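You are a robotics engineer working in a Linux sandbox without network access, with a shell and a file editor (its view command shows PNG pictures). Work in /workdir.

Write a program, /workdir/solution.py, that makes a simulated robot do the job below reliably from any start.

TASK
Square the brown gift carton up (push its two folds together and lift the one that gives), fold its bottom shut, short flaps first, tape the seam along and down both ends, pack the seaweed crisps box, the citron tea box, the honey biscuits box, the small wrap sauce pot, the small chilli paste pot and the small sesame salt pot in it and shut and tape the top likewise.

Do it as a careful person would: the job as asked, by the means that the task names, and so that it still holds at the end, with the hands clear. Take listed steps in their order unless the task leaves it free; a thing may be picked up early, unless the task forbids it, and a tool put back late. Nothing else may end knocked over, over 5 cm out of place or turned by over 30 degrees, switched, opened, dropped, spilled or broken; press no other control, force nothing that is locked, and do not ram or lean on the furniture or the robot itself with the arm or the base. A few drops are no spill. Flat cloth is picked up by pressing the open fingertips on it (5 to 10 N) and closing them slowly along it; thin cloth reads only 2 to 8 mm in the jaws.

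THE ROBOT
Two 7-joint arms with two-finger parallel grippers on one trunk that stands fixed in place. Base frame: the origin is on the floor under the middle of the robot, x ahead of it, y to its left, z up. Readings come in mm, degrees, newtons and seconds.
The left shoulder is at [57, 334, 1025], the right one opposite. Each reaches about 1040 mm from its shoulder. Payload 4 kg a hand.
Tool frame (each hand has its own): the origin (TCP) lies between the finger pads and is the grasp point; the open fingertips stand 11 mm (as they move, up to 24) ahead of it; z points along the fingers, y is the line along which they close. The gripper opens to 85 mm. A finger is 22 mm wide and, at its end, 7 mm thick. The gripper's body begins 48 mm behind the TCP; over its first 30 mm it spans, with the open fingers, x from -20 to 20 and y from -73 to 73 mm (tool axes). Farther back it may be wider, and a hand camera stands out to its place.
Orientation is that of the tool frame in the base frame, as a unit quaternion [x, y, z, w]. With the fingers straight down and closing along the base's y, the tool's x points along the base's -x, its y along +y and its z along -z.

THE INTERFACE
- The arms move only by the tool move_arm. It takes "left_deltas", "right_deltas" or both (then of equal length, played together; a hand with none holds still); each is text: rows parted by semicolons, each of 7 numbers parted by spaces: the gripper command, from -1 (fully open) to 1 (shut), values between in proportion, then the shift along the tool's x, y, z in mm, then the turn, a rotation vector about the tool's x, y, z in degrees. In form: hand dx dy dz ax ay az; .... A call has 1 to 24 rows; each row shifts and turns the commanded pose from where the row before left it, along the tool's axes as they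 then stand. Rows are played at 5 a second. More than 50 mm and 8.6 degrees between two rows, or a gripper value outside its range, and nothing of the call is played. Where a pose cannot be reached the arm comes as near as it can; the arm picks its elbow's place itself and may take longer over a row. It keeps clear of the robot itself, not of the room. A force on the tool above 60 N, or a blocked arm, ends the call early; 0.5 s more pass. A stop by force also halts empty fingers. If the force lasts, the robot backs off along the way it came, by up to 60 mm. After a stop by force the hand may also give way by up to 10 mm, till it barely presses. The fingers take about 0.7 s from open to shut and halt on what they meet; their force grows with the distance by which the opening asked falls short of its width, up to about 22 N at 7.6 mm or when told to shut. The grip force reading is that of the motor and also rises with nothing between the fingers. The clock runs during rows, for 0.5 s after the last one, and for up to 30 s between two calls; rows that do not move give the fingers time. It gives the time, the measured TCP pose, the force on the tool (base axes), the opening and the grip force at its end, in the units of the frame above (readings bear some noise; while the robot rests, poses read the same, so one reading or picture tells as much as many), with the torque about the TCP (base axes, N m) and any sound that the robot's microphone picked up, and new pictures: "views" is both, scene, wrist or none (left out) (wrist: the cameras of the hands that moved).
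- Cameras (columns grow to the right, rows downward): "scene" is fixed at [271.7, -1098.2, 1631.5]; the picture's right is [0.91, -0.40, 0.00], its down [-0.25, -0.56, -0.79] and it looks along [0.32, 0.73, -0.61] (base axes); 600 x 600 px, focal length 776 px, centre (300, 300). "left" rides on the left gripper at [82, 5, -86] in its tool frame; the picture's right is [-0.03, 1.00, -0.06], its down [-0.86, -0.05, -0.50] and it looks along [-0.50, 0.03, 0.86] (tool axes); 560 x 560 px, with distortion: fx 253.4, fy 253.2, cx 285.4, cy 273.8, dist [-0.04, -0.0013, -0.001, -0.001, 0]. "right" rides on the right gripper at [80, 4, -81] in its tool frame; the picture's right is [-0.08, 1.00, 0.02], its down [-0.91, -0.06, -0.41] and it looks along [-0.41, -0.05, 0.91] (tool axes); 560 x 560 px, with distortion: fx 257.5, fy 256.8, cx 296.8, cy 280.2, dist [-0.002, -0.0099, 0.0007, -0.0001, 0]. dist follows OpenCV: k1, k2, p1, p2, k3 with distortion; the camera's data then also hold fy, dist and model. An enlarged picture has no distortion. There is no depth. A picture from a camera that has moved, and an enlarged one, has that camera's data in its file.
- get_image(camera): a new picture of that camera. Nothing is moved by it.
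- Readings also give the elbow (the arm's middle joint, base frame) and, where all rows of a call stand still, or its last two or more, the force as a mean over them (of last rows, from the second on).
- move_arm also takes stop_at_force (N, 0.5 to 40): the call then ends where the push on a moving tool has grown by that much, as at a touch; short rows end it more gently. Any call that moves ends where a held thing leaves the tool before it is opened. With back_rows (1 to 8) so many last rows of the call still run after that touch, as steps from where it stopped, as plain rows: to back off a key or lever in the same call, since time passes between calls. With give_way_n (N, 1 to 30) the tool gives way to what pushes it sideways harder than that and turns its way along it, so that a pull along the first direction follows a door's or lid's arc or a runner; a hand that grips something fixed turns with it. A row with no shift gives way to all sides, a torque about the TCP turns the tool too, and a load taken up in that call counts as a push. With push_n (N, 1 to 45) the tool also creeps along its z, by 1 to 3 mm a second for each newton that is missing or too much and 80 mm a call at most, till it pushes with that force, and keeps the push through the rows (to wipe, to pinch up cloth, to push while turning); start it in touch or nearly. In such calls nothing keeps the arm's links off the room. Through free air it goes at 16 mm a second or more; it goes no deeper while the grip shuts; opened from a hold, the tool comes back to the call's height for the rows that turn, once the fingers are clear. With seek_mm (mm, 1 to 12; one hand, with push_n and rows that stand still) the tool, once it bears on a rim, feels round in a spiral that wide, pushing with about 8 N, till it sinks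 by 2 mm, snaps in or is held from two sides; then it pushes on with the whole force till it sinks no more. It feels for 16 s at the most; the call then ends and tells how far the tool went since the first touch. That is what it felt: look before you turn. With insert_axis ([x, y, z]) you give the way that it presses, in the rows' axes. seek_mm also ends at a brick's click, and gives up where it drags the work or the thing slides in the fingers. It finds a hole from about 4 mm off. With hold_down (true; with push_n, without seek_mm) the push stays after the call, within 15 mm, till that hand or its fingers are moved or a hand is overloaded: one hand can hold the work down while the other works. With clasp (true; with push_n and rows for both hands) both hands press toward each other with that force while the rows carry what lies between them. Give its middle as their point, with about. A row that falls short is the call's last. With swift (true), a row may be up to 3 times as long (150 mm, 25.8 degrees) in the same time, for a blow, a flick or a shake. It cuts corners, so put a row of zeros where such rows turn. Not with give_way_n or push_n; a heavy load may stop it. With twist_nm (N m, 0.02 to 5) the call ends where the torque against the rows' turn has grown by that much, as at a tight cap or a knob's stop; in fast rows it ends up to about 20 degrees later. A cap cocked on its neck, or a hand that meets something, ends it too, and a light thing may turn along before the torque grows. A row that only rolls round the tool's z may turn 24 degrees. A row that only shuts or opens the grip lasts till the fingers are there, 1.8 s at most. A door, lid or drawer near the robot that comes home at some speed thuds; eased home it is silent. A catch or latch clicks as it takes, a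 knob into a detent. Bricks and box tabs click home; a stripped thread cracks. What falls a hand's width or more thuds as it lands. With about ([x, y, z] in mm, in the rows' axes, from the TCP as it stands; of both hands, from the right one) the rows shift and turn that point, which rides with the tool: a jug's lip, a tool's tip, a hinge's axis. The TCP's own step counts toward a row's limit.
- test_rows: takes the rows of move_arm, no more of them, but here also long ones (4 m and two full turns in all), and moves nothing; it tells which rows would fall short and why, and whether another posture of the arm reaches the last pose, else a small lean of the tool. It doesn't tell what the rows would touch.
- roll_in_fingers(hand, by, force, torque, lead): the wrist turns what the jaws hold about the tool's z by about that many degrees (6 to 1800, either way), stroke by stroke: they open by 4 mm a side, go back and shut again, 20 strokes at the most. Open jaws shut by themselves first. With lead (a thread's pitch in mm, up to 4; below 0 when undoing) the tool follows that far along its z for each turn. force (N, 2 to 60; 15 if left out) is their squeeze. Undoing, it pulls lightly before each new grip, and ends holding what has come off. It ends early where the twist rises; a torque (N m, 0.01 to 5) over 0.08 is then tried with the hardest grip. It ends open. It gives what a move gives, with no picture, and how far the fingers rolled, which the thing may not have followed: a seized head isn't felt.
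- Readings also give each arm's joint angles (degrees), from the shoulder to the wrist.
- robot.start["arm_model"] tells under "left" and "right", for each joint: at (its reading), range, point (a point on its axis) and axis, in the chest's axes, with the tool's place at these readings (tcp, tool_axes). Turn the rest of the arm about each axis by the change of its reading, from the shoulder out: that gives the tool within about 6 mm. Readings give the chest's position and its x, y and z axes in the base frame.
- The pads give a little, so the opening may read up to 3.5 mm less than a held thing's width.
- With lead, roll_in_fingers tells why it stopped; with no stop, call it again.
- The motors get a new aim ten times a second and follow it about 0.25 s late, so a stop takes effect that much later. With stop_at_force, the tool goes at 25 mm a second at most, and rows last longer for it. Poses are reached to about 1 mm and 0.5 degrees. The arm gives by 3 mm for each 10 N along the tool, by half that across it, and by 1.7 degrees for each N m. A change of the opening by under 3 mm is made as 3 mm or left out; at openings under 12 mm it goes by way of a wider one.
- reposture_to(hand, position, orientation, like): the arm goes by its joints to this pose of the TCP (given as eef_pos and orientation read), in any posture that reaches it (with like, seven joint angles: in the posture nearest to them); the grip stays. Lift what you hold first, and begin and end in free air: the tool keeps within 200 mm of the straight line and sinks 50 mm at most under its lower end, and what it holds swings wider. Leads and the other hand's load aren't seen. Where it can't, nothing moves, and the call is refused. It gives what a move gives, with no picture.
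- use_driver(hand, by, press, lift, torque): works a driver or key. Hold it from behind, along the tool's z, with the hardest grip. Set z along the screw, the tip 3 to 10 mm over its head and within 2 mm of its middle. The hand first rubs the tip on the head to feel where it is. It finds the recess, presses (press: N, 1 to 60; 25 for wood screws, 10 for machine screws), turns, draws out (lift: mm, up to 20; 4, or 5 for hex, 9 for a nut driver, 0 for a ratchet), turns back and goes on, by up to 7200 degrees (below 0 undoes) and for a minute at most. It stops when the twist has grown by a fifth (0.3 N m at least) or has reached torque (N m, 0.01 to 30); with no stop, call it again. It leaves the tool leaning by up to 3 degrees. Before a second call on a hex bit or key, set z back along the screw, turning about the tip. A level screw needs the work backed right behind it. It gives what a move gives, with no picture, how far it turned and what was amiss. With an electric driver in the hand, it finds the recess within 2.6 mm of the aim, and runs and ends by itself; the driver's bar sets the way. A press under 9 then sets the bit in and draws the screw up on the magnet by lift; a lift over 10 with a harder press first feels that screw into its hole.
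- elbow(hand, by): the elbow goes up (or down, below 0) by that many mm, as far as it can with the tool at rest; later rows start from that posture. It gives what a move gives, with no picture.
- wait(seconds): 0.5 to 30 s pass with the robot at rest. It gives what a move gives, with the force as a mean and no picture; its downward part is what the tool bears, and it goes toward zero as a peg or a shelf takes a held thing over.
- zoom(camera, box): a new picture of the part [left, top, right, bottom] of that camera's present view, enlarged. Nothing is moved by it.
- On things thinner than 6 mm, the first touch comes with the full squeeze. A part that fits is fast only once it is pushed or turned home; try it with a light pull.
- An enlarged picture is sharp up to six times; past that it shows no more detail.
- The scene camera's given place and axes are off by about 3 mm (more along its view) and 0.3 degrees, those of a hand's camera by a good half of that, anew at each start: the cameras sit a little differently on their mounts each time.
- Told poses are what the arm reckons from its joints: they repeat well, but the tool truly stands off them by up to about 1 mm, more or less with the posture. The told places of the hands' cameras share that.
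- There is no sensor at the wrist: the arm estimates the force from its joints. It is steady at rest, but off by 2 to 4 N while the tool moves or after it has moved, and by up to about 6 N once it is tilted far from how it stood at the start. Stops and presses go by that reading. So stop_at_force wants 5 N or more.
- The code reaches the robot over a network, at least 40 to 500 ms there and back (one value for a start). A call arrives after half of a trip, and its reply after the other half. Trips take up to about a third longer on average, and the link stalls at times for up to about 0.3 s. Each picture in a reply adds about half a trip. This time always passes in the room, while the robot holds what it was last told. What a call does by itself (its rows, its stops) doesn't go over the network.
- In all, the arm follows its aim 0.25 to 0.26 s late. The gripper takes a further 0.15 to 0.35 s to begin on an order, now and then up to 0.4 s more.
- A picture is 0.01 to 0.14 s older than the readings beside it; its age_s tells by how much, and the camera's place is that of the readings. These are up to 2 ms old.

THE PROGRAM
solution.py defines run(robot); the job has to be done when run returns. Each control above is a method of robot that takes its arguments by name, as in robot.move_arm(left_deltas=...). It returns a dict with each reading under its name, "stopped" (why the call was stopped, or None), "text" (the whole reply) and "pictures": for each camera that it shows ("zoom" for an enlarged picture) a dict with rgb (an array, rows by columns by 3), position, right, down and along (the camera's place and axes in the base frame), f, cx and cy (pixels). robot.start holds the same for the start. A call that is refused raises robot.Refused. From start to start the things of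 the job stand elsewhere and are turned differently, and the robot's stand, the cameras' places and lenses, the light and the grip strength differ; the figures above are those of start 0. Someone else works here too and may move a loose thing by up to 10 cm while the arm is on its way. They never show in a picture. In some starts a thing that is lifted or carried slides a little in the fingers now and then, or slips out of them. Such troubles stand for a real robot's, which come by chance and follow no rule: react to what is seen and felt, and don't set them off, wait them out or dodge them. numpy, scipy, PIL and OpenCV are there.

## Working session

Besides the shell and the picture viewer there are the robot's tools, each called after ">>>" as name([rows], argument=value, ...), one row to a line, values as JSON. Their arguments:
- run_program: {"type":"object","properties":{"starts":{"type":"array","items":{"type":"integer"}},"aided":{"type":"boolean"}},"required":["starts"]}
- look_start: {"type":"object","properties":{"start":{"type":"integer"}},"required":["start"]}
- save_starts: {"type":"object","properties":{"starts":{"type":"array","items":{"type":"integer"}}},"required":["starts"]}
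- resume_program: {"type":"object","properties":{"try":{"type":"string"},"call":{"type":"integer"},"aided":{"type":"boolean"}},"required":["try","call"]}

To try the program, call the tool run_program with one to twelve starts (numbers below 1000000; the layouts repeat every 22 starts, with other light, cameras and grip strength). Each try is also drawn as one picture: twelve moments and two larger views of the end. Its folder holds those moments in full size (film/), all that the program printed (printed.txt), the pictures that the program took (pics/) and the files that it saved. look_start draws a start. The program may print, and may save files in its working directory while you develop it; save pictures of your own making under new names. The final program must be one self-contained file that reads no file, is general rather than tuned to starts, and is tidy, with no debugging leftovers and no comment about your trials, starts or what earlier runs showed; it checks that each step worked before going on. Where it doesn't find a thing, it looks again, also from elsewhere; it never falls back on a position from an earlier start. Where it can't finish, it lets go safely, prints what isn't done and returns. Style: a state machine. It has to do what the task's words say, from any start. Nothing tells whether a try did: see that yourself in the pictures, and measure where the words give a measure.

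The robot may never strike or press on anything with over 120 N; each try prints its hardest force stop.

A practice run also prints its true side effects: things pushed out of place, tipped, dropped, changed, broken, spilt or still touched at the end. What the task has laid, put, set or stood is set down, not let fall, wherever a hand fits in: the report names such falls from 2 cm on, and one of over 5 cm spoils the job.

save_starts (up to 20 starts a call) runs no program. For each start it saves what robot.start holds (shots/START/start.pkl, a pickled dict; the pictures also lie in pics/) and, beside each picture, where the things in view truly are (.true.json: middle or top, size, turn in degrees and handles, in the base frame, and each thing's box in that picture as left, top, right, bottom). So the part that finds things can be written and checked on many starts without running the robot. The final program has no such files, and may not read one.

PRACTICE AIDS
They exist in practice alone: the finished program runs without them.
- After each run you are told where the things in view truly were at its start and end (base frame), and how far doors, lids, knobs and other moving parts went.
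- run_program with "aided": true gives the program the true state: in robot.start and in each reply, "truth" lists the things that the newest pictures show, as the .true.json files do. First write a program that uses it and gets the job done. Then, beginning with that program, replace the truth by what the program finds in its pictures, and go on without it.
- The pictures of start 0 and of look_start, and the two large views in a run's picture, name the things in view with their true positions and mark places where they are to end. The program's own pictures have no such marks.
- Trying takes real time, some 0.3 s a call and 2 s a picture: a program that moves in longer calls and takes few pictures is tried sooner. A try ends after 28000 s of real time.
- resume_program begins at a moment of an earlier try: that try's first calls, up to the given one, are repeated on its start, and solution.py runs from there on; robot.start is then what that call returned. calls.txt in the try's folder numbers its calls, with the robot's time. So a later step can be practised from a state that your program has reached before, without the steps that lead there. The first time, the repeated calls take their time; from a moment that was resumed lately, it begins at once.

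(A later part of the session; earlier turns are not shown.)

```bash
cd /workdir && ls && wc -l src/*
```

```text
__pycache__
db.pkl
db.py
dev.py
dry.py
ed.py
harness.py
last.sh
lg.sh
lib.py
mont.py
pics
refit.py
runs
shots
solution.py
src
start0
t1.py
tab.py
top.py
tp.py
v
why.py
  136 src/a_base.py
  338 src/b_robot.py
  177 src/c_sight.py
  206 src/d_things.py
  142 src/e_bench.py
  492 src/f_job.py
 1491 total
```

```bash
cd /workdir && cat src/a_base.py src/b_robot.py
```

```text
"""Square up a flat gift carton, shut and tape its bottom, pack six goods, shut and tape its top.

Lengths are in mm and angles in degrees. A pose is a pair (position, rotation matrix) in the base frame.
Everything is found with the hand cameras, by fitting the edges of simple models to their pictures.
"""
import re
from collections import Counter, namedtuple
from copy import deepcopy
from itertools import product

import cv2
import numpy as np
from scipy.spatial.transform import Rotation

HANDS = ('left', 'right')
SIDE = {'left': -1, 'right': 1}
OTHER = {'left': 'right', 'right': 'left'}
X, Y, UP = np.eye(3)


class Trouble(Exception):
    """A step did not come off."""


# ---------------------------------------------------------------- geometry

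Solid = namedtuple('Solid', 'centre axes half')


def sind(angle):
    return np.sin(np.radians(angle))


def cosd(angle):
    return np.cos(np.radians(angle))


def norm(vector):
    return np.linalg.norm(vector, axis=-1)


def unit(vector):
    vector = np.asarray(vector, float)
    return vector / norm(vector)[..., None]


def turn(axis, angle):
    return Rotation.from_rotvec(unit(axis) * np.radians(angle)).as_matrix()


def heading(yaw):
    return np.array([cosd(yaw), sind(yaw), 0.0])


def yaw_of(vector):
    return np.degrees(np.arctan2(vector[1], vector[0]))


def frame(z, x):
    """The rotation with this z axis whose x axis is as near to x as can be."""
    z = unit(z)
    x = unit(x - (x @ z) * z)
    return np.column_stack([x, np.cross(z, x), z])


def leaning(toward, tilt, roll=0):
    """Fingers down, with the hand leaning one way; without roll its camera is on the other side."""
    return frame(-UP * cosd(tilt) - toward * sind(tilt), UP * sind(tilt) - toward * cosd(tilt)) @ turn(UP, roll)


def steps(start, end, step):
    """Evenly spaced values from start to end, both included."""
    return np.linspace(start, end, 1 + max(1, int(np.ceil(abs(end - start) / step))))


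def block(centre, size, axes=np.eye(3)):
    return Solid(np.asarray(centre, float), axes, np.asarray(size, float) / 2)


def placed(solids, position, axes):
    return [Solid(position + axes @ s.centre, axes @ s.axes, s.half) for s in solids]


def carried(balls, positions, rotations):
    """Balls (x, y, z, radius) of a moving frame, in the base frame at each of its poses."""
    centres = balls[:, :3] @ np.swapaxes(rotations, -1, -2) + np.asarray(positions)[..., None, :]
    return np.concatenate([centres, np.broadcast_to(balls[:, 3:], centres.shape[:-1] + (1,))], -1)


def gap_to_solids(balls, solids):
    """The least gap, up to 150, for each set of balls."""
    gap, centres = np.full(balls.shape[:-2], 150.0), balls.reshape(-1, 4)[:, :3]
    low, high, reach = centres.min(0), centres.max(0), 150 + balls[..., 3].max()
    for solid in solids:
        if norm(solid.centre - np.clip(solid.centre, low, high)) > reach + norm(solid.half):
            continue
        outside = np.abs((balls[..., :3] - solid.centre) @ solid.axes) - solid.half
        distance = norm(np.maximum(outside, 0)) + np.minimum(outside.max(-1), 0)
        gap = np.minimum(gap, (distance - balls[..., 3]).min(-1))
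    return gap


def gap_to_balls(balls, others):
    a, b = balls[..., :3], others[:, :3]
    distance = np.sqrt(np.abs((a * a).sum(-1)[..., None] + (b * b).sum(-1) - 2 * a @ b.T))
    return (distance - balls[..., 3:] - others[:, 3]).min((-1, -2))


def pose_change(a, b):
    """Shift and rotation vector (degrees) that lead from pose a to pose b, in the axes of a."""
    return a[1].T @ (b[0] - a[0]), np.degrees(Rotation.from_matrix(a[1].T @ b[1]).as_rotvec())


def fill_in(paths, step, twist):
    """Subdivide equally long lists of poses in step with each other; their first poses are left out."""
    filled = [[] for _ in paths]
    for i in range(len(paths[0]) - 1):
        changes = [pose_change(path[i], path[i + 1]) for path in paths]
        count = max(1, int(np.ceil(max(max(norm(d) / step, norm(r) / twist) for d, r in changes))))
        shares = np.arange(1, count + 1)[:, None] / count
        for out, path, (shift, spin) in zip(filled, paths, changes):
            position, axes = path[i]
            spins = Rotation.from_rotvec(np.radians(spin) * shares).as_matrix()
            out += zip(position + shares * (axes @ shift), axes @ spins)
    return filled


def shifted(pose, offset):
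    return pose[0] + offset, pose[1]


def backed(pose, distance):
    """The pose drawn back along its own z axis."""
    return shifted(pose, -distance * pose[1][:, 2])


# ---------------------------------------------------------------- the robot

EYE = np.array([81, 4, -83])
NO_BALLS = np.empty((0, 4))
WORST_MERIT = -70


def fingertip(width):
    """How far the fingertips stand ahead of the TCP at this opening."""
    return np.sqrt(57.15 ** 2 - (width / 2 - 5) ** 2) - 32.6


def touching(point, axes, push, width=0):
    """The pose in which the fingertips, centred on the point, reach just as far as it along the push."""
    lead = 11 * abs(axes[:, 0] @ push) + (width / 2 + 7) * abs(axes[:, 1] @ push)
    return point - lead * push - fingertip(width) * axes[:, 2], axes


def hand_balls(width):
    """Balls that fill the gripper, its camera and the wrist, in the tool frame."""
    pad, tip = width / 2, fingertip(width)
    knuckle, joint = np.array([pad + 25, tip - 50]), np.array([55 + pad / 6, -63 - 0.565 * pad])
    half = [(x, pad + 3.5, tip - 3.5, 3.5) for x in (-7.5, 7.5)]
    half += [(x, pad + 6.5, tip - back, 6.5) for x in (-4.5, 4.5) for back in (12, 22, 32)]
    half += [(x, *place, 8) for x in (-7, 7) for place in np.linspace(knuckle, joint, 4)]
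    half += [(0, pad + 14, tip - 44, 11), (0, 18, -68, 20), (0, 35, -85, 20), (45, 20, -156, 28)]
    half += [(-41, 8, -94, 13), (-41, 8, -112, 13)]
    middle = [(0, 0, -108, 38), (85, 0, -101, 22), (62, 0, -132, 18), (58, 0, -156, 24)]
    middle += [(0, 0, -back, 47) for back in (150, 190, 230, 270)]
    return np.array(half + [(x, -y, z, r) for x, y, z, r in half] + middle, float)


class Arm:
    """Kinematics of one arm; postures are rows of joint angles in radians."""

    def __init__(self, model, chest):
        self.rest = np.radians(model['at'])
        self.low, self.high = np.radians(model['range']).T
        self.low[:3], self.high[[0, 2]] = np.radians([-130, -30, -140]), np.radians([130, 140])
        self.points, self.tcp = np.array(model['point']) + chest, np.array(model['tcp']) + chest
        self.axes, self.shoulder = unit(model['axis']), self.points[1]
        self.tool = Rotation.from_matrix(np.array(model['tool_axes']).T).as_matrix()
        self.cross = np.array([np.cross(np.eye(3), axis) for axis in self.axes])

    def stretch(self, pose):
        """By how much the wrist would lie beyond the arm's reach."""
        return norm(pose[0] - 310 * pose[1][..., 2] - self.shoulder) - 728

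    def forward(self, postures):
        """Tool positions, tool rotations, joint places and joint axes."""
        change = (np.atleast_2d(postures) - self.rest)[..., None, None]
        spins = np.eye(3) + np.sin(change) * self.cross + (1 - np.cos(change)) * (self.cross @ self.cross)
        rotation, offset = np.tile(np.eye(3), (len(change), 1, 1)), 0.0
        places, axes = np.empty((2, len(change), 7, 3))
        for i in range(7):
            places[:, i], axes[:, i] = rotation @ self.points[i] + offset, rotation @ self.axes[i]
            rotation = rotation @ spins[:, i]
            offset = places[:, i] - rotation @ self.points[i]
        return rotation @ self.tcp + offset, rotation @ self.tool, places, axes

    def solve(self, postures, pose, rounds):
        """Draw the postures to the pose; gives them and how far each falls short."""
        for left in range(rounds, -1, -1):
            tool, rotation, places, axes = self.forward(postures)
            spin = Rotation.from_matrix(pose[1] @ rotation.transpose(0, 2, 1)).as_rotvec()
            error = np.hstack([(pose[0] - tool) / 300, spin])
            if not left or norm(error).max() < 1e-3:
                return postures, 300 * norm(error)
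            jacobian = np.concatenate([np.cross(axes, tool[:, None] - places) / 300, axes], 2)
            damped = jacobian.transpose(0, 2, 1) @ jacobian + 2e-3 * np.eye(6)
            move = (jacobian @ np.linalg.solve(damped, error[..., None]))[..., 0]
            postures = postures + move * np.minimum(1, 0.5 / (np.abs(move).max(1, keepdims=True) + 1e-9))

    def ease(self, postures, short):
        """Degrees to spare before a joint's end, a stretched elbow, a straight wrist or a low elbow."""
        spare = np.degrees(np.minimum(postures - self.low, self.high - postures)).min(1)
        elbow_height = self.forward(postures)[2][:, 3, 2] - self.shoulder[2]
        bends = np.degrees(np.abs(postures))
        spare = np.min([spare, bends[:, 3] - 15, bends[:, 5] + 5, (elbow_height + 40) / 6], 0)
        return np.where(short < 3, np.minimum(spare, 30), -50 - short)

    def follow(self, poses, seeds=None):
        """Ways of the joints through the poses, and the ease of each, the easiest first."""
        if seeds is None:
            seeds = np.random.default_rng(0).uniform([-1.5, .2, -1.5, .5, -3, -2, -3], [1.5, 1.4, 1.5, 2.2, 3, 2, 3], (90, 7))
        postures, short = self.solve(np.atleast_2d(seeds), poses[0], 35)
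        postures = (postures + np.pi) % (2 * np.pi) - np.pi
        ease = self.ease(postures, short)
        keep = np.argsort(-ease)[:max(1, (ease > 0).sum())]
        ways, ease = [postures[keep]], ease[keep]
        for pose in fill_in([poses], 50, 14)[0]:
            postures, short = self.solve(ways[-1], pose, 5)
            ways.append(postures)
            ease = np.minimum(ease, self.ease(postures, short))
        order = np.argsort(-ease)
        return np.stack(ways, 1)[order], ease[order]

    def balls(self, postures, hand):
        """Balls that fill the arm and the hand at each posture."""
        tool, rotation, places, _ = self.forward(postures)
        links = np.concatenate([np.linspace(places[:, a], places[:, b], 7, axis=1) for a, b in ((1, 3), (3, 5))], 1)
        links = np.concatenate([links, np.full(links.shape[:2] + (1,), 56.0)], 2)
        return np.concatenate([links, carried(hand, tool, rotation)], 1)


class Rig:
    """The two arms: what they were told, what they read, and how they get about."""

    def __init__(self, robot):
        self.robot, self.start, self.reading, self.heard = robot, robot.start, dict(robot.start), ''
        chest = np.array(robot.start['chest position'])
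        self.arm = {h: Arm(robot.start['arm_model'][h], chest) for h in HANDS}
        self.trunk = block(chest - 500 * UP, (300, 900, 960))
        self.aim = {h: self.pose(h) for h in HANDS}
        self.opening = {h: self.width(h) for h in HANDS}
        self.load = dict.fromkeys(HANDS, NO_BALLS)

    def call(self, name, **arguments):
        reply = getattr(self.robot, name)(**arguments)
        self.reading.update(reply)
        self.heard += ' '.join(line for line in reply['text'].split('\n') if line.startswith('heard'))
        return reply

    def pose(self, hand):
        rotation = Rotation.from_quat(self.reading[hand + '_orientation']).as_matrix()
        return np.array(self.reading[hand + '_eef_pos'], float), rotation

    def posture(self, hand):
        return np.radians(self.reading[hand + '_joint angles'])

    def width(self, hand):
        return float(np.clip(self.reading[hand + '_width'], 0, 85))

    def force(self, hand):
        return np.array(self.reading[hand + '_wrist_force'], float)

    def lag(self, hand, point=np.zeros(3)):
        """How far a point of the tool is held back from its aim: a fine measure of contact."""
        (position, axes), (aim, aim_axes) = self.pose(hand), self.aim[hand]
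        return position + axes @ point - aim - aim_axes @ point

    def hand(self, hand):
        return np.vstack([hand_balls(self.width(hand)), self.load[hand]])

    def balls(self, hand):
        return self.arm[hand].balls(self.posture(hand), self.hand(hand))[0]

    def swept(self, hand, poses, seeds=None):
        """Balls that fill the arm all along the poses."""
        way = self.arm[hand].follow(poses, seeds)[0][0]
        picks = np.unique(np.linspace(0, len(way) - 1, 6).astype(int))
        return self.arm[hand].balls(way[picks], self.hand(hand)).reshape(-1, 4)

    def move(self, paths, step=25, twist=7, rest=0, stop_at_force=None):
        """Lead the hands through their lists of poses, by at most step and twist a row.

        With stop_at_force it tells whether the move ended at a touch; any other early end is a Trouble.
        """
        filled = fill_in([[self.aim[h]] + list(path) for h, path in paths.items()], step, twist)
        paths = {hand: path + path[-1:] * rest for hand, path in zip(paths, filled)}
        while any(paths.values()):
            arguments = {hand + '_deltas': self.rows(hand, path[:24]) for hand, path in paths.items()}
            reply = self.call('move_arm', **arguments, **({'stop_at_force': stop_at_force} if stop_at_force else {}))
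            why, played = reply['stopped'] or ('out of reach' in reply['text'] and 'a pose was out of reach'), 24
            if why:
                touched, aims = 'as was asked' in why, dict(self.aim)
                self.aim.update({h: self.pose(h) for h in (paths if touched else HANDS)})
                if touched:
                    return True
                if 'held thing' not in why or any(h + ' hand' in why and len(self.load[h]) for h in HANDS):
                    raise Trouble(why)
                # Fingers that only rested on something have lost touch with it, which is no reason to stop.
                played, count = int(re.search(r'\d+|$', why).group() or 24), max(map(len, paths.values()))
                paths = {hand: paths.get(hand, [aims[hand]] * count) for hand in HANDS}
                played = min(played, count - 1)
            paths = {hand: path[played:] for hand, path in paths.items()}
        return False

    def rows(self, hand, poses):
        """The text that leads the hand's aim through the poses."""
        changes = map(pose_change, [self.aim[hand]] + poses, poses)
        self.aim[hand] = poses[-1]
        return ';'.join(' '.join('%.4f' % value for value in (1 - self.opening[hand] / 42.5, *shift, *spin)) for shift, spin in changes)

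    def go(self, hand, *poses, **options):
        return self.move({hand: poses}, **options)

    def shift(self, hand, offset, **options):
        return self.go(hand, shifted(self.aim[hand], offset), **options)

    def touch(self, hand, offset, force=7):
        """Feel along the offset; gives the pose at the touch."""
        if not self.shift(hand, offset, step=2.5, stop_at_force=force):
            raise Trouble('the %s hand felt nothing where it should have' % hand)
        return self.pose(hand)

    def bear(self, hand, push, depth, point=np.zeros(3)):
        """Push on till the tool is held back by that depth, which takes one or two newtons a millimetre."""
        for _ in range(7):
            missing = depth + self.lag(hand, point) @ push
            if abs(missing) < 1:
                return
            self.shift(hand, missing * push, step=3)
        raise Trouble('the %s hand finds nothing to press on' % hand)

    def jaws(self, **widths):
        widths = {h: width for h, width in widths.items() if abs(width - self.opening[h]) > 0.5}
        if widths:
            self.opening.update(widths)
            self.move({h: [self.aim[h]] for h in widths})

    def wait(self, seconds):
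        self.call('wait', seconds=seconds)

    def room(self, hand, postures, solids):
        """The arm's least distance from the solids, the trunk and the other arm at each posture."""
        balls = self.arm[hand].balls(postures, self.hand(hand))
        trunk = gap_to_solids(balls[:, 5:], [self.trunk])
        return np.min([gap_to_solids(balls, solids), trunk, gap_to_balls(balls, self.balls(OTHER[hand])) - 10], 0)

    def best(self, hand, way, ranges, solids, width=0, wanted=12, others=None, fussy=2):
        """The arguments for way() that give the clearest and easiest poses, and their merit (0 at best).

        Each range lists the values of one argument, the preferred ones first.
        """
        arm, rated = self.arm[hand], []
        balls = np.vstack([hand_balls(width), self.load[hand]])
        for ranked in product(*map(enumerate, ranges)):
            ranks, choice = zip(*ranked)
            poses = way(*choice)
            if max(map(arm.stretch, poses)) < 0:
                swept = carried(balls, *map(np.array, zip(*poses[:1] + fill_in([poses], 15, 10)[0])))
                gap = gap_to_solids(swept, solids).min()
                gap = gap if others is None else min(gap, gap_to_balls(swept, others).min() - 10)
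                rated.append((2 * min(gap - wanted, 0) + 8 * min(gap, 0) - fussy * sum(ranks), choice, poses))
        winner = None, -np.inf
        for merit, choice, poses in sorted(rated, key=lambda entry: -entry[0])[:25]:
            if merit > max(winner[1] + 1, -90):
                ways, ease = arm.follow(poses)
                if others is not None and ease[0] > 0:
                    ease = [min(e, gap_to_balls(arm.balls(w[::2], NO_BALLS), others).min() - 15) for w, e in zip(ways, ease)]
                merit += min(max(ease) - 18, 0)
                if max(ease) > 1 and merit > winner[1]:
                    winner = choice, merit
        return winner

    def approach(self, hand, poses, solids, others=None):
        """Bring the hand to the first pose, in a posture from which it can go through the others."""
        arm, now = self.arm[hand], self.posture(hand)
        ways, ease = arm.follow(poses)
        ways, ease = ways[ease > 0], ease[ease > 0]
        others = self.balls(OTHER[hand]) if others is None else others
        if len(ways):
            room = np.array([gap_to_balls(arm.balls(way[::2], NO_BALLS), others).min() for way in ways])
            elbow = arm.forward(ways[:, 0])[2][:, 3, 2]
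            merit = np.minimum(ease, 22) + np.minimum(room, 70) / 2 + elbow / 40 - 2 * np.abs(ways[:, 0] - now).max(1)
            for margin, i in product((30, 12), np.argsort(-merit)[:9:3]):
                way = self.free_way(hand, now, ways[i, 0], solids, margin)
                if way is not None:
                    return self.travel(hand, way, poses[0])
        raise Trouble('the %s hand finds no free way to its work' % hand)

    def free_way(self, hand, start, goal, solids, margin):
        """Postures that lead from start to goal and keep the margin, except close to either end."""
        arm, ends = self.arm[hand], np.array([start, goal])
        room_at_ends = self.room(hand, ends, solids)

        def leg(a, b):
            return np.linspace(a, b, 3 + int(np.abs(a - b).max() / 0.06))

        def clear(postures):
            needed = (room_at_ends - 3 + 2 * margin * np.abs(postures[:, None] - ends).max(2)).min(1)
            return self.room(hand, postures, solids) >= np.minimum(needed, margin)

        scatter = np.random.default_rng(0).normal(size=(120, 7)) * np.linspace(0, 0.7, 120)[:, None]
        shares = np.resize((0.5, 0.5, 0.1, 0.9), 120)[:, None]
        vias = np.clip(start + shares * (goal - start) + scatter, arm.low + 0.1, arm.high - 0.1)
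        firsts, lasts = [], []
        for via in vias[clear(vias)]:
            first, last = clear(leg(start, via)).all(), clear(leg(via, goal)).all()
            if first and last:
                return np.vstack([leg(start, via)[:-1], leg(via, goal)])
            firsts, lasts = firsts + [via] * int(first), lasts + [via] * int(last)
        for a, b in product(firsts[:6], lasts[:6]):
            if clear(leg(a, b)).all():
                return np.vstack([leg(start, a)[:-1], leg(a, b)[:-1], leg(b, goal)])
        return None

    def travel(self, hand, way, pose):
        """Go along a way of the joints to the pose; a piece that the robot refuses is halved."""
        tool, rotation = self.arm[hand].forward(way)[:2]
        tool[-1], rotation[-1] = pose
        here, stops = 0, list(self.waypoints(way, tool))
        while stops:
            i = stops[0]
            try:
                reply = self.call('reposture_to', hand=hand, position=tool[i].tolist(), like=np.degrees(way[i]).tolist(),
                                  orientation=Rotation.from_matrix(rotation[i]).as_quat().tolist())
                self.aim[hand] = self.pose(hand) if reply['stopped'] else (tool[i], rotation[i])
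                if reply['stopped']:
                    raise Trouble(reply['stopped'])
            except self.robot.Refused:
                if i - here > 3:
                    stops.insert(0, (here + i) // 2)
                    continue
                self.go(hand, *zip(tool[here + 1:i + 1], rotation[here + 1:i + 1]))
            here = stops.pop(0)

    @staticmethod
    def waypoints(way, tool):
        """Cut a way into pieces that are straight for the joints and nearly so for the tool."""
        first = 0
        for i in range(2, len(way)):
            bend = np.abs(np.linspace(way[first], way[i], i + 1 - first) - way[first:i + 1]).max()
            stray = norm(np.linspace(tool[first], tool[i], i + 1 - first) - tool[first:i + 1]).max()
            sag = min(tool[first, 2], tool[i, 2]) - tool[first:i + 1, 2].min()
            if bend > 0.01 or stray > 140 or sag > 30:
                first = i - 1
                yield first
        yield len(way) - 1

    def view(self, hand, centre=None, radius=0):
        """A picture from the hand's camera, enlarged to what lies within the radius of the centre."""
        lens = self.start['pictures'][hand]
        box = [0, 0, *lens['rgb'].shape[1::-1]]
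        if centre is not None:
            position, axes = self.pose(hand)
            start = Rotation.from_quat(self.start[hand + '_orientation']).as_matrix()
            ray = start @ axes.T @ (centre - position) + self.start[hand + '_eef_pos'] - lens['position']
            depth = max(ray @ lens['along'], 1)
            half = int(np.clip(lens['f'] * radius * norm(ray) / depth ** 2, 50, box[2] / 2))
            spot = lens['f'] * np.array([ray @ lens['right'], ray @ lens['down']]) / depth + (lens['cx'], lens['cy'])
            column, row = np.clip(spot, half, box[2] - half).astype(int).tolist()
            box = [column - half, row - half, column + half, row + half]
        picture = self.call('zoom', camera=hand, box=box)['pictures']['zoom']
        return View(picture, np.vstack([self.balls(h) for h in HANDS]))
```

```bash
cd /workdir && cat src/c_sight.py src/d_things.py
```

```text
# ---------------------------------------------------------------- sight

class View:
    """A picture without distortion, its camera, and a map of its edges that leaves out the robot."""

    def __init__(self, picture, robot_balls):
        self.rgb = picture['rgb'].astype(np.float32)
        self.eye = np.asarray(picture['position'], float)
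        self.axes = np.column_stack([picture[key] for key in ('right', 'down', 'along')])
        self.focal, self.middle = picture['f'], np.array([picture['cx'], picture['cy']]) - 0.5
        rows, columns = self.rgb.shape[:2]
        pixels = np.stack(np.meshgrid(np.arange(2, columns, 5), np.arange(2, rows, 5)), -1)
        rays = unit(np.dstack([(pixels - self.middle) / self.focal, np.ones(pixels.shape[:2])])) @ self.axes.T
        to_ball, radius = robot_balls[:, :3] - self.eye, robot_balls[:, 3] + 5
        ahead = to_ball @ self.axes[:, 2] > 25
        hidden = (rays @ to_ball[ahead].T > np.sqrt(np.abs(norm(to_ball) ** 2 - radius ** 2))[ahead]).any(-1)
        self.free = cv2.resize((~hidden).astype(np.float32), (columns, rows))
        self.maps = {0: self.edge_map() * self.free[..., None]}

    def edge_map(self):
        """Each edge as a vector at twice the angle of its normal, of length up to 1 whatever its contrast."""
        smooth = cv2.GaussianBlur(np.log(self.rgb + 40), (0, 0), 1.1)
        gx, gy = cv2.Sobel(smooth, -1, 1, 0, scale=1 / 8), cv2.Sobel(smooth, -1, 0, 1, scale=1 / 8)
        xx, xy, yy = (gx * gx).sum(2), (gx * gy).sum(2), (gy * gy).sum(2)
        scale = cv2.dilate(xx + yy, np.ones((5, 5))) + 12 * np.median(xx + yy) + 1e-4
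        return np.dstack([(xx - yy) / scale, 2 * xy / scale])

    def pixel(self, points):
        local = (points - self.eye) @ self.axes
        return self.focal * local[..., :2] / np.maximum(local[..., 2:], 1e-2) + self.middle

    def read(self, image, points):
        """The image's values at the points; zero outside the picture."""
        pixels = np.clip(self.pixel(points), -9, 9999).astype(np.float32)
        values = cv2.remap(image, pixels.reshape(-1, pixels.shape[-2], 2), None, cv2.INTER_LINEAR)
        return values.reshape(points.shape[:-1] + image.shape[2:])

    def unhidden(self, points, solids):
        seen = np.ones(len(points), bool)
        for solid in solids:
            start, ray = (points - solid.centre) @ solid.axes, (self.eye - points) @ solid.axes + 1e-9
            a, b = (solid.half - 0.4 - start) / ray, (0.4 - solid.half - start) / ray
            seen &= np.maximum(np.minimum(a, b).max(1), 0) > np.minimum(np.maximum(a, b).min(1), 1)
        return seen

    def match(self, points, directions, blur):
        """How well the picture bears out an edge at each point (-1 to 1), within about blur mm."""
        sigma = blur * self.focal / norm(points.reshape(-1, 3)[::7].mean(0) - self.eye)
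        level = int(np.clip(np.round(2 * np.log2(sigma + 1e-3) + 1), 0, 10))
        if level not in self.maps:
            sigma = 2 ** ((level - 1) / 2)
            self.maps[level] = cv2.GaussianBlur(self.maps[0], (0, 0), sigma) * np.hypot(1, sigma / 2).item()
        edges = self.read(self.maps[level], points)
        dx, dy = np.moveaxis(self.pixel(points + directions) - self.pixel(points), -1, 0)
        agreement = (edges[..., 0] * (dy * dy - dx * dx) - edges[..., 1] * 2 * dx * dy) / (dx * dx + dy * dy + 1e-9)
        return np.tanh(1.3 * agreement)


def line(*corners, spacing=9):
    """Points along a chain of straight edges, each with its direction: rows of six numbers."""
    parts = []
    for a, b in zip(np.array(corners[:-1], float), np.array(corners[1:], float)):
        count = max(1, int(norm(b - a) / spacing))
        points = a + (b - a) * (np.arange(count)[:, None] + 0.5) / count
        parts.append(np.hstack([points, np.tile(unit(b - a), (count, 1))]))
    return np.vstack(parts)


def circle(centre, radius, spacing=7):
    angles = np.linspace(0, 360, int(2 * np.pi * radius / spacing), endpoint=False)
    return np.array([(*(centre + radius * heading(a)), *heading(a + 90)) for a in angles])


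def outline(solid, spacing=9):
    """The edges of a solid, but for very short ones."""
    parts = []
    for axis in np.flatnonzero(solid.half > 5):
        count = int(np.ceil(2 * solid.half[axis] / spacing))
        grid = np.array(list(product((2 * np.arange(count) + 1) / count - 1, (-1, 1), (-1, 1))))
        points = solid.centre + np.roll(grid, axis, 1) * solid.half @ solid.axes.T
        parts.append(np.hstack([points, np.tile(solid.axes[:, axis], (len(points), 1))]))
    return np.vstack(parts)


class Thing:
    """Something on the table: its foot point, its yaw, and its shape in its own upright frame."""
    NAME, RADIUS, SWING, BLUR, SURE = 'thing', 200, 30, 6, 0.2

    def __init__(self, foot, yaw):
        self.foot, self.yaw, self.angle, self.score = np.array(foot, float), float(yaw), {}, 0.0

    @property
    def axes(self):
        return turn(UP, self.yaw)

    def at(self, x, y, z):
        return self.foot + self.axes @ (x, y, z)

    def middle(self):
        return np.mean([solid.centre for solid in self.solids()], 0)

    def shape(self):
        """Solids that hold the thing."""
        raise NotImplementedError

    def solids(self):
        return placed(self.shape(), self.foot, self.axes)

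    def edges(self):
        return np.vstack([outline(solid) for solid in self.shape()])

    def screens(self):
        """Solids that hide its own edges."""
        return self.solids()

    def rate(self, views, places, blur, screens=()):
        """For each place (x, y, z, yaw), the share of the thing's edges that the views bear out."""
        edges, axes, screens = self.edges(), self.axes, self.screens() + list(screens)
        spins = Rotation.from_rotvec(np.radians(places[:, 3:]) * UP).as_matrix().transpose(0, 2, 1)
        total, seen, expected = np.zeros(len(places)), np.zeros(len(places)), 1
        for view in views:
            shown = edges[view.unhidden(self.foot + edges[:, :3] @ axes.T, screens)]
            shown = shown[np.random.default_rng(0).permutation(len(shown))[:max(70, 120000 // len(places))]]
            weights = norm(np.cross(unit(self.foot + shown[:, :3] @ axes.T - view.eye), shown[:, 3:] @ axes.T))
            expected += weights.sum()
            for first in range(0, len(places) if len(shown) else 0, 4000):
                part = slice(first, first + 4000)
                points = shown[:, :3] @ spins[part] + places[part, None, :3]
                total[part] += view.match(points, shown[:, 3:] @ spins[part], blur) @ weights
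                seen[part] += view.read(view.free, points) @ weights
        return total / (0.7 * seen + 0.3 * expected)

    def settle(self, views, blurs=(3, 1.5, 0.7), rise=False, screens=()):
        """Move the thing to where it fits best nearby; with rise, also up or down."""
        lever = np.radians(norm(self.edges()[:, :2]).max())
        moves = np.array(list(product((0, -1, 1), (0, -1, 1), (0, -1, 1) if rise else (0,), (0, -1 / lever, 1 / lever))))
        for blur in blurs:
            for _ in range(6):
                places = np.append(self.foot, self.yaw) + np.vstack([moves * blur / 3, moves * blur])
                scores = self.rate(views, places, blur, screens)
                best = scores.argmax()
                self.foot, self.yaw, self.score = places[best, :3], places[best, 3], scores[best]
                if best == 0:
                    break
        return self.score

    def seek(self, views, reach, swing, rise=False, screens=()):
        """Search within reach (x, y) and swing of the thing's present place."""
        blur, lever = self.BLUR, np.radians(norm(self.edges()[:, :2]).mean())
        spans = [np.unique(steps(-r, r, 1.5 * blur)) for r in np.broadcast_to(reach, 2)]
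        moves = np.array(list(product(*spans, (0,), np.unique(steps(-swing, swing, 1.7 * blur / lever)))))
        starts = [np.append(self.foot, self.yaw)]
        places = starts[0] + moves
        scores = self.rate(views, places, blur, screens)
        for _ in range(4):
            starts.append(places[scores.argmax()])
            scores[norm((places - starts[-1]) * (1, 1, 1, lever)) < 3 * blur] = -9
        fits = []
        for place in starts:
            self.foot, self.yaw = place[:3], place[3]
            self.settle(views, (0.6 * blur, 1.5), rise, screens)
            fits.append((self.score, self.foot, self.yaw))
        self.score, self.foot, self.yaw = max(fits, key=lambda fit: fit[0])
        return self.settle(views, (0.7,), rise, screens)

    def tune(self, views, name, values, blur=1.2, screens=()):
        """Set one of the thing's own angles to the value that fits best."""
        scores = []
        for self.angle[name] in values:
            scores.append(self.rate(views, np.append(self.foot, self.yaw)[None], blur, screens)[0])
        self.angle[name] = values[int(np.argmax(scores))]
        return self.angle[name]

    def refine(self, views):
        """Fit the thing's own angles, if it has any."""


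# ---------------------------------------------------------------- the things

CARD, FLAP = 3.5, 81
SHORT_FLAPS, LONG_FLAPS = ('left', 'right'), ('near', 'far')


class Table(Thing):
    """The table: its foot point lies on the front edge of its top, and x points inward."""
    NAME, BLUR = 'table', 4

    def shape(self):
        return [block((400, 0, -40), (800, 2400, 80))]

    def screens(self):
        return []

    def edges(self):
        return line((0, -400, 0), (0, 550, 0), spacing=6)


class Tray(Thing):
    NAME, RADIUS, BLUR = 'tray', 170, 8

    def shape(self):
        return [block((0, 0, 2), (180, 250, 4))] + [block((87 * s, 0, 6), (6, 250, 12)) for s in (-1, 1)] + \
               [block((0, 122 * s, 6), (180, 6, 12)) for s in (-1, 1)]

    def screens(self):
        return []

    def edges(self):
        return np.vstack([line((90 * s, -110, 12), (90 * s, 110, 12)) for s in (-1, 1)] +
                         [line((-75, 125 * s, 12), (75, 125 * s, 12)) for s in (-1, 1)])


class Sign(Thing):
    """The instruction board behind the work: x runs along its lower edge, y away from its reader."""
    NAME, BLUR, SLOPE = 'instruction board', 8, turn(X, -26)

    def shape(self):
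        return [block(self.SLOPE @ (0, 40, 150), (425, 80, 300), self.SLOPE)]

    def screens(self):
        return []

    def edges(self):
        rules = [line((x, 0, 0), (x, 0, 0) + self.SLOPE @ (0, 0, 120)) for x in (-209, -103, 0, 103, 209)]
        return np.vstack(rules + [line((-210, 0, 1), (210, 0, 1), spacing=6)])


class Gun(Thing):
    """The tape gun on its side: x runs from its handle to its nose."""
    NAME, RADIUS, BLUR = 'tape gun', 170, 7
    ROLLER, ROLLER_RADIUS, GRIP = np.array([141.5, -50.5, 32.0]), 12, np.array([-46, -16.5, 28.0])

    def shape(self):
        roll = [block((36, 10, 29), (105, 44, 58), turn(UP, yaw)) for yaw in (0, 45, 90, 135)]
        return roll + [block((-88, -16.5, 29), (130, 22, 34)), block((112, -32, 29), (84, 62, 58)),
                       block((-20, -17, 2), (56, 50, 4))]

    def middle(self):
        return self.at(0, 0, 40)

    def balls(self):
        rim = [(*((36, 10, z) + 38 * heading(a)), 15) for a in range(0, 360, 30) for z in (15, 43)]
        nose = [(x, y, z, 12) for x, y in (self.ROLLER[:2], (120, -30), (98, -30)) for z in (12, 46)]
        return np.array(rim + nose + [(x, -16.5, 29, 17) for x in (-140, -115, -90, -65)])

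    def screens(self):
        return []

    def edges(self):
        handle = line((-151, -27, 43), (-25, -27, 43), (-25, -6, 43), (-151, -6, 43), (-151, -27, 43), spacing=5)
        return np.vstack([handle, circle((36, 10, 55), 52.5), circle((36, 10, 55), 37), circle((141.5, -50.5, 57), 12, 4)])


class Box(Thing):
    """One of the three boxes. A grip is a width and the yaws toward which the hand may lean with it."""
    NAME, RADIUS, SWING, BLUR, SURE, HEIGHT = 'box', 70, 90, 3, 0.3, 36
    GRIPS = ((46, (0, 180)), (72, (90, 270)))

    def shape(self):
        return [block((0, 0, 18), (72, 46, 36))]

    def balls(self):
        return np.array([(x, y, z, 9) for x in (-29, 0, 29) for y in (-16, 16) for z in (9, 27)], float)

    def edges(self):
        return line(*[(36 * x, 23 * y, 36) for x, y in ((1, 1), (1, -1), (-1, -1), (-1, 1), (1, 1))], spacing=3)


class Pot(Thing):
    """One of the three pots."""
    NAME, RADIUS, SWING, BLUR, SURE, HEIGHT = 'pot', 60, 0, 3, 0.3, 36
    GRIPS = ((54, range(0, 360, 18)),)

    def shape(self):
        return [block((0, 0, 18), (53, 14, 36), turn(UP, yaw)) for yaw in range(0, 180, 45)]

    def balls(self):
        return np.array([(*(18 * heading(a) + z * UP), 9) for a in range(0, 360, 45) for z in (9, 27)])

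    def edges(self):
        return circle((0, 0, 36), 27, spacing=3)


class FlatCarton(Thing):
    """The folded carton: x runs from its left fold to its right one, y toward its top flaps."""
    NAME, RADIUS, BLUR = 'flat carton', 230, 8

    def shape(self):
        return [block((0, 0, 6), (370, 252, 12))]

    def screens(self):
        return []

    def edges(self):
        parts = [line((-185, -42, 6), (-185, 42, 6)), line((185, -45, 12), (185, 45, 12))]
        for s in (-1, 1):
            parts.append(line((-182.5, 45 * s, 7), (-182.5, 123 * s, 7), (-27.5, 123 * s, 12.5), (-27.5, 45 * s, 12.5)))
            parts.append(line((-22.5, 47 * s, 12.5), (-22.5, 126.5 * s, 12.5), (182.5, 126.5 * s, 12.5), (182.5, 47 * s, 12.5)))
        return np.vstack(parts)


class Carton(Thing):
    """The opened carton: x runs from its left wall to its right one.

    It stands with its working end up, or lies with that end toward the robot. Its angles are that of its
    corners and those of the flaps at the working end (0 is open, 90 shut); floored says the other end is shut.
    """
    NAME, RADIUS, SURE = 'carton', 190, 0.25

    def __init__(self, foot, yaw, corner=90, lying=True, floored=False):
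        super().__init__(foot, yaw)
        self.lying, self.floored = lying, floored
        self.angle = dict.fromkeys(SHORT_FLAPS + LONG_FLAPS, 0)
        self.angle['corner'] = corner

    def height(self):
        """Height of the middle of the four walls."""
        if self.lying:
            return 80 * sind(self.angle['corner']) + CARD
        return 47 if self.floored else 126

    def middle(self):
        return self.at(0, 0, self.height())

    def top(self, x=0, y=0, z=0):
        """A point measured from the middle of the standing carton's shut upper end."""
        return self.at(x, y, self.height() + 47 + z)

    def wall(self, side):
        """Middle, outward normal, length and height of a wall, measured from the middle of the four."""
        across, sign = heading(self.angle['corner']), 1 if side in ('right', 'far') else -1
        if side in SHORT_FLAPS:
            normal = sign * np.array([across[1], -across[0], 0])
            return sign * 105 * X + normal * CARD / 2, normal, 160, 83.2
        return sign * (80 * across + Y * CARD / 2), sign * Y, 210, 90.6

    def on_flap(self, side, angle, radius):
        """A point on the middle line of an upper flap's outer face, and the way that folds the flap."""
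        middle, normal, _, height = self.wall(side)
        out, face = UP * cosd(angle) - normal * sind(angle), normal * cosd(angle) + UP * sind(angle)
        return self.middle() + self.axes @ (middle + UP * height / 2 + radius * out + face * CARD / 2), -self.axes @ face

    def panels(self, side):
        """A wall, its flap at the working end and its flap at the other end."""
        middle, normal, length, height = self.wall(side)
        along = np.array([-normal[1], normal[0], 0])
        solids = [block(middle, (CARD, length, height), np.column_stack([normal, along, UP]))]
        for end, angle in ((UP, self.angle[side]), (-UP, 90 * self.floored)):
            out, face = end * cosd(angle) - normal * sind(angle), normal * cosd(angle) + end * sind(angle)
            solids.append(block(middle + end * height / 2 + out * FLAP / 2, (CARD, length - 5, FLAP), np.column_stack([face, along, out])))
        return placed(solids, self.height() * UP, np.column_stack([X, UP, -Y]) if self.lying else np.eye(3))

    def shape(self):
        return [solid for side in SHORT_FLAPS + LONG_FLAPS for solid in self.panels(side)]

    def edges(self):
        """The edges of the panels, but for creases that lie too flat to show."""
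        parts = []
        for side in SHORT_FLAPS + LONG_FLAPS:
            wall, *flaps = self.panels(side)
            edges = outline(wall, 13)
            height = (edges[:, :3] - wall.centre) @ wall.axes[:, 2] / wall.half[2]
            parts.append(edges[((height < 0.99) | (self.angle[side] > 25)) & ((height > -0.99) | self.floored)])
            for flap in flaps:
                edges = outline(flap)
                parts.append(edges[(edges[:, :3] - flap.centre) @ flap.axes[:, 2] > 1 - FLAP / 2])
        return np.vstack(parts)

    def sides(self, *sides):
        return placed([solid for side in sides for solid in self.panels(side)], self.foot, self.axes)

    def balls(self):
        points = np.vstack([outline(solid, 38) for solid in self.shape()])[::4, :3]
        return np.column_stack([points, np.full(len(points), CARD)])

    def refine(self, views):
        for swing in (15, 4, 2):
            self.tune(views, 'corner', self.angle['corner'] + np.linspace(-swing, swing, 9), max(swing / 5, 1))
            for side in SHORT_FLAPS + LONG_FLAPS:
                self.tune(views, side, self.angle[side] + np.array([0, -1, 1, -2, 2]) * min(swing / 2, 2))
            self.settle(views, (max(swing / 5, 1), 1))
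```

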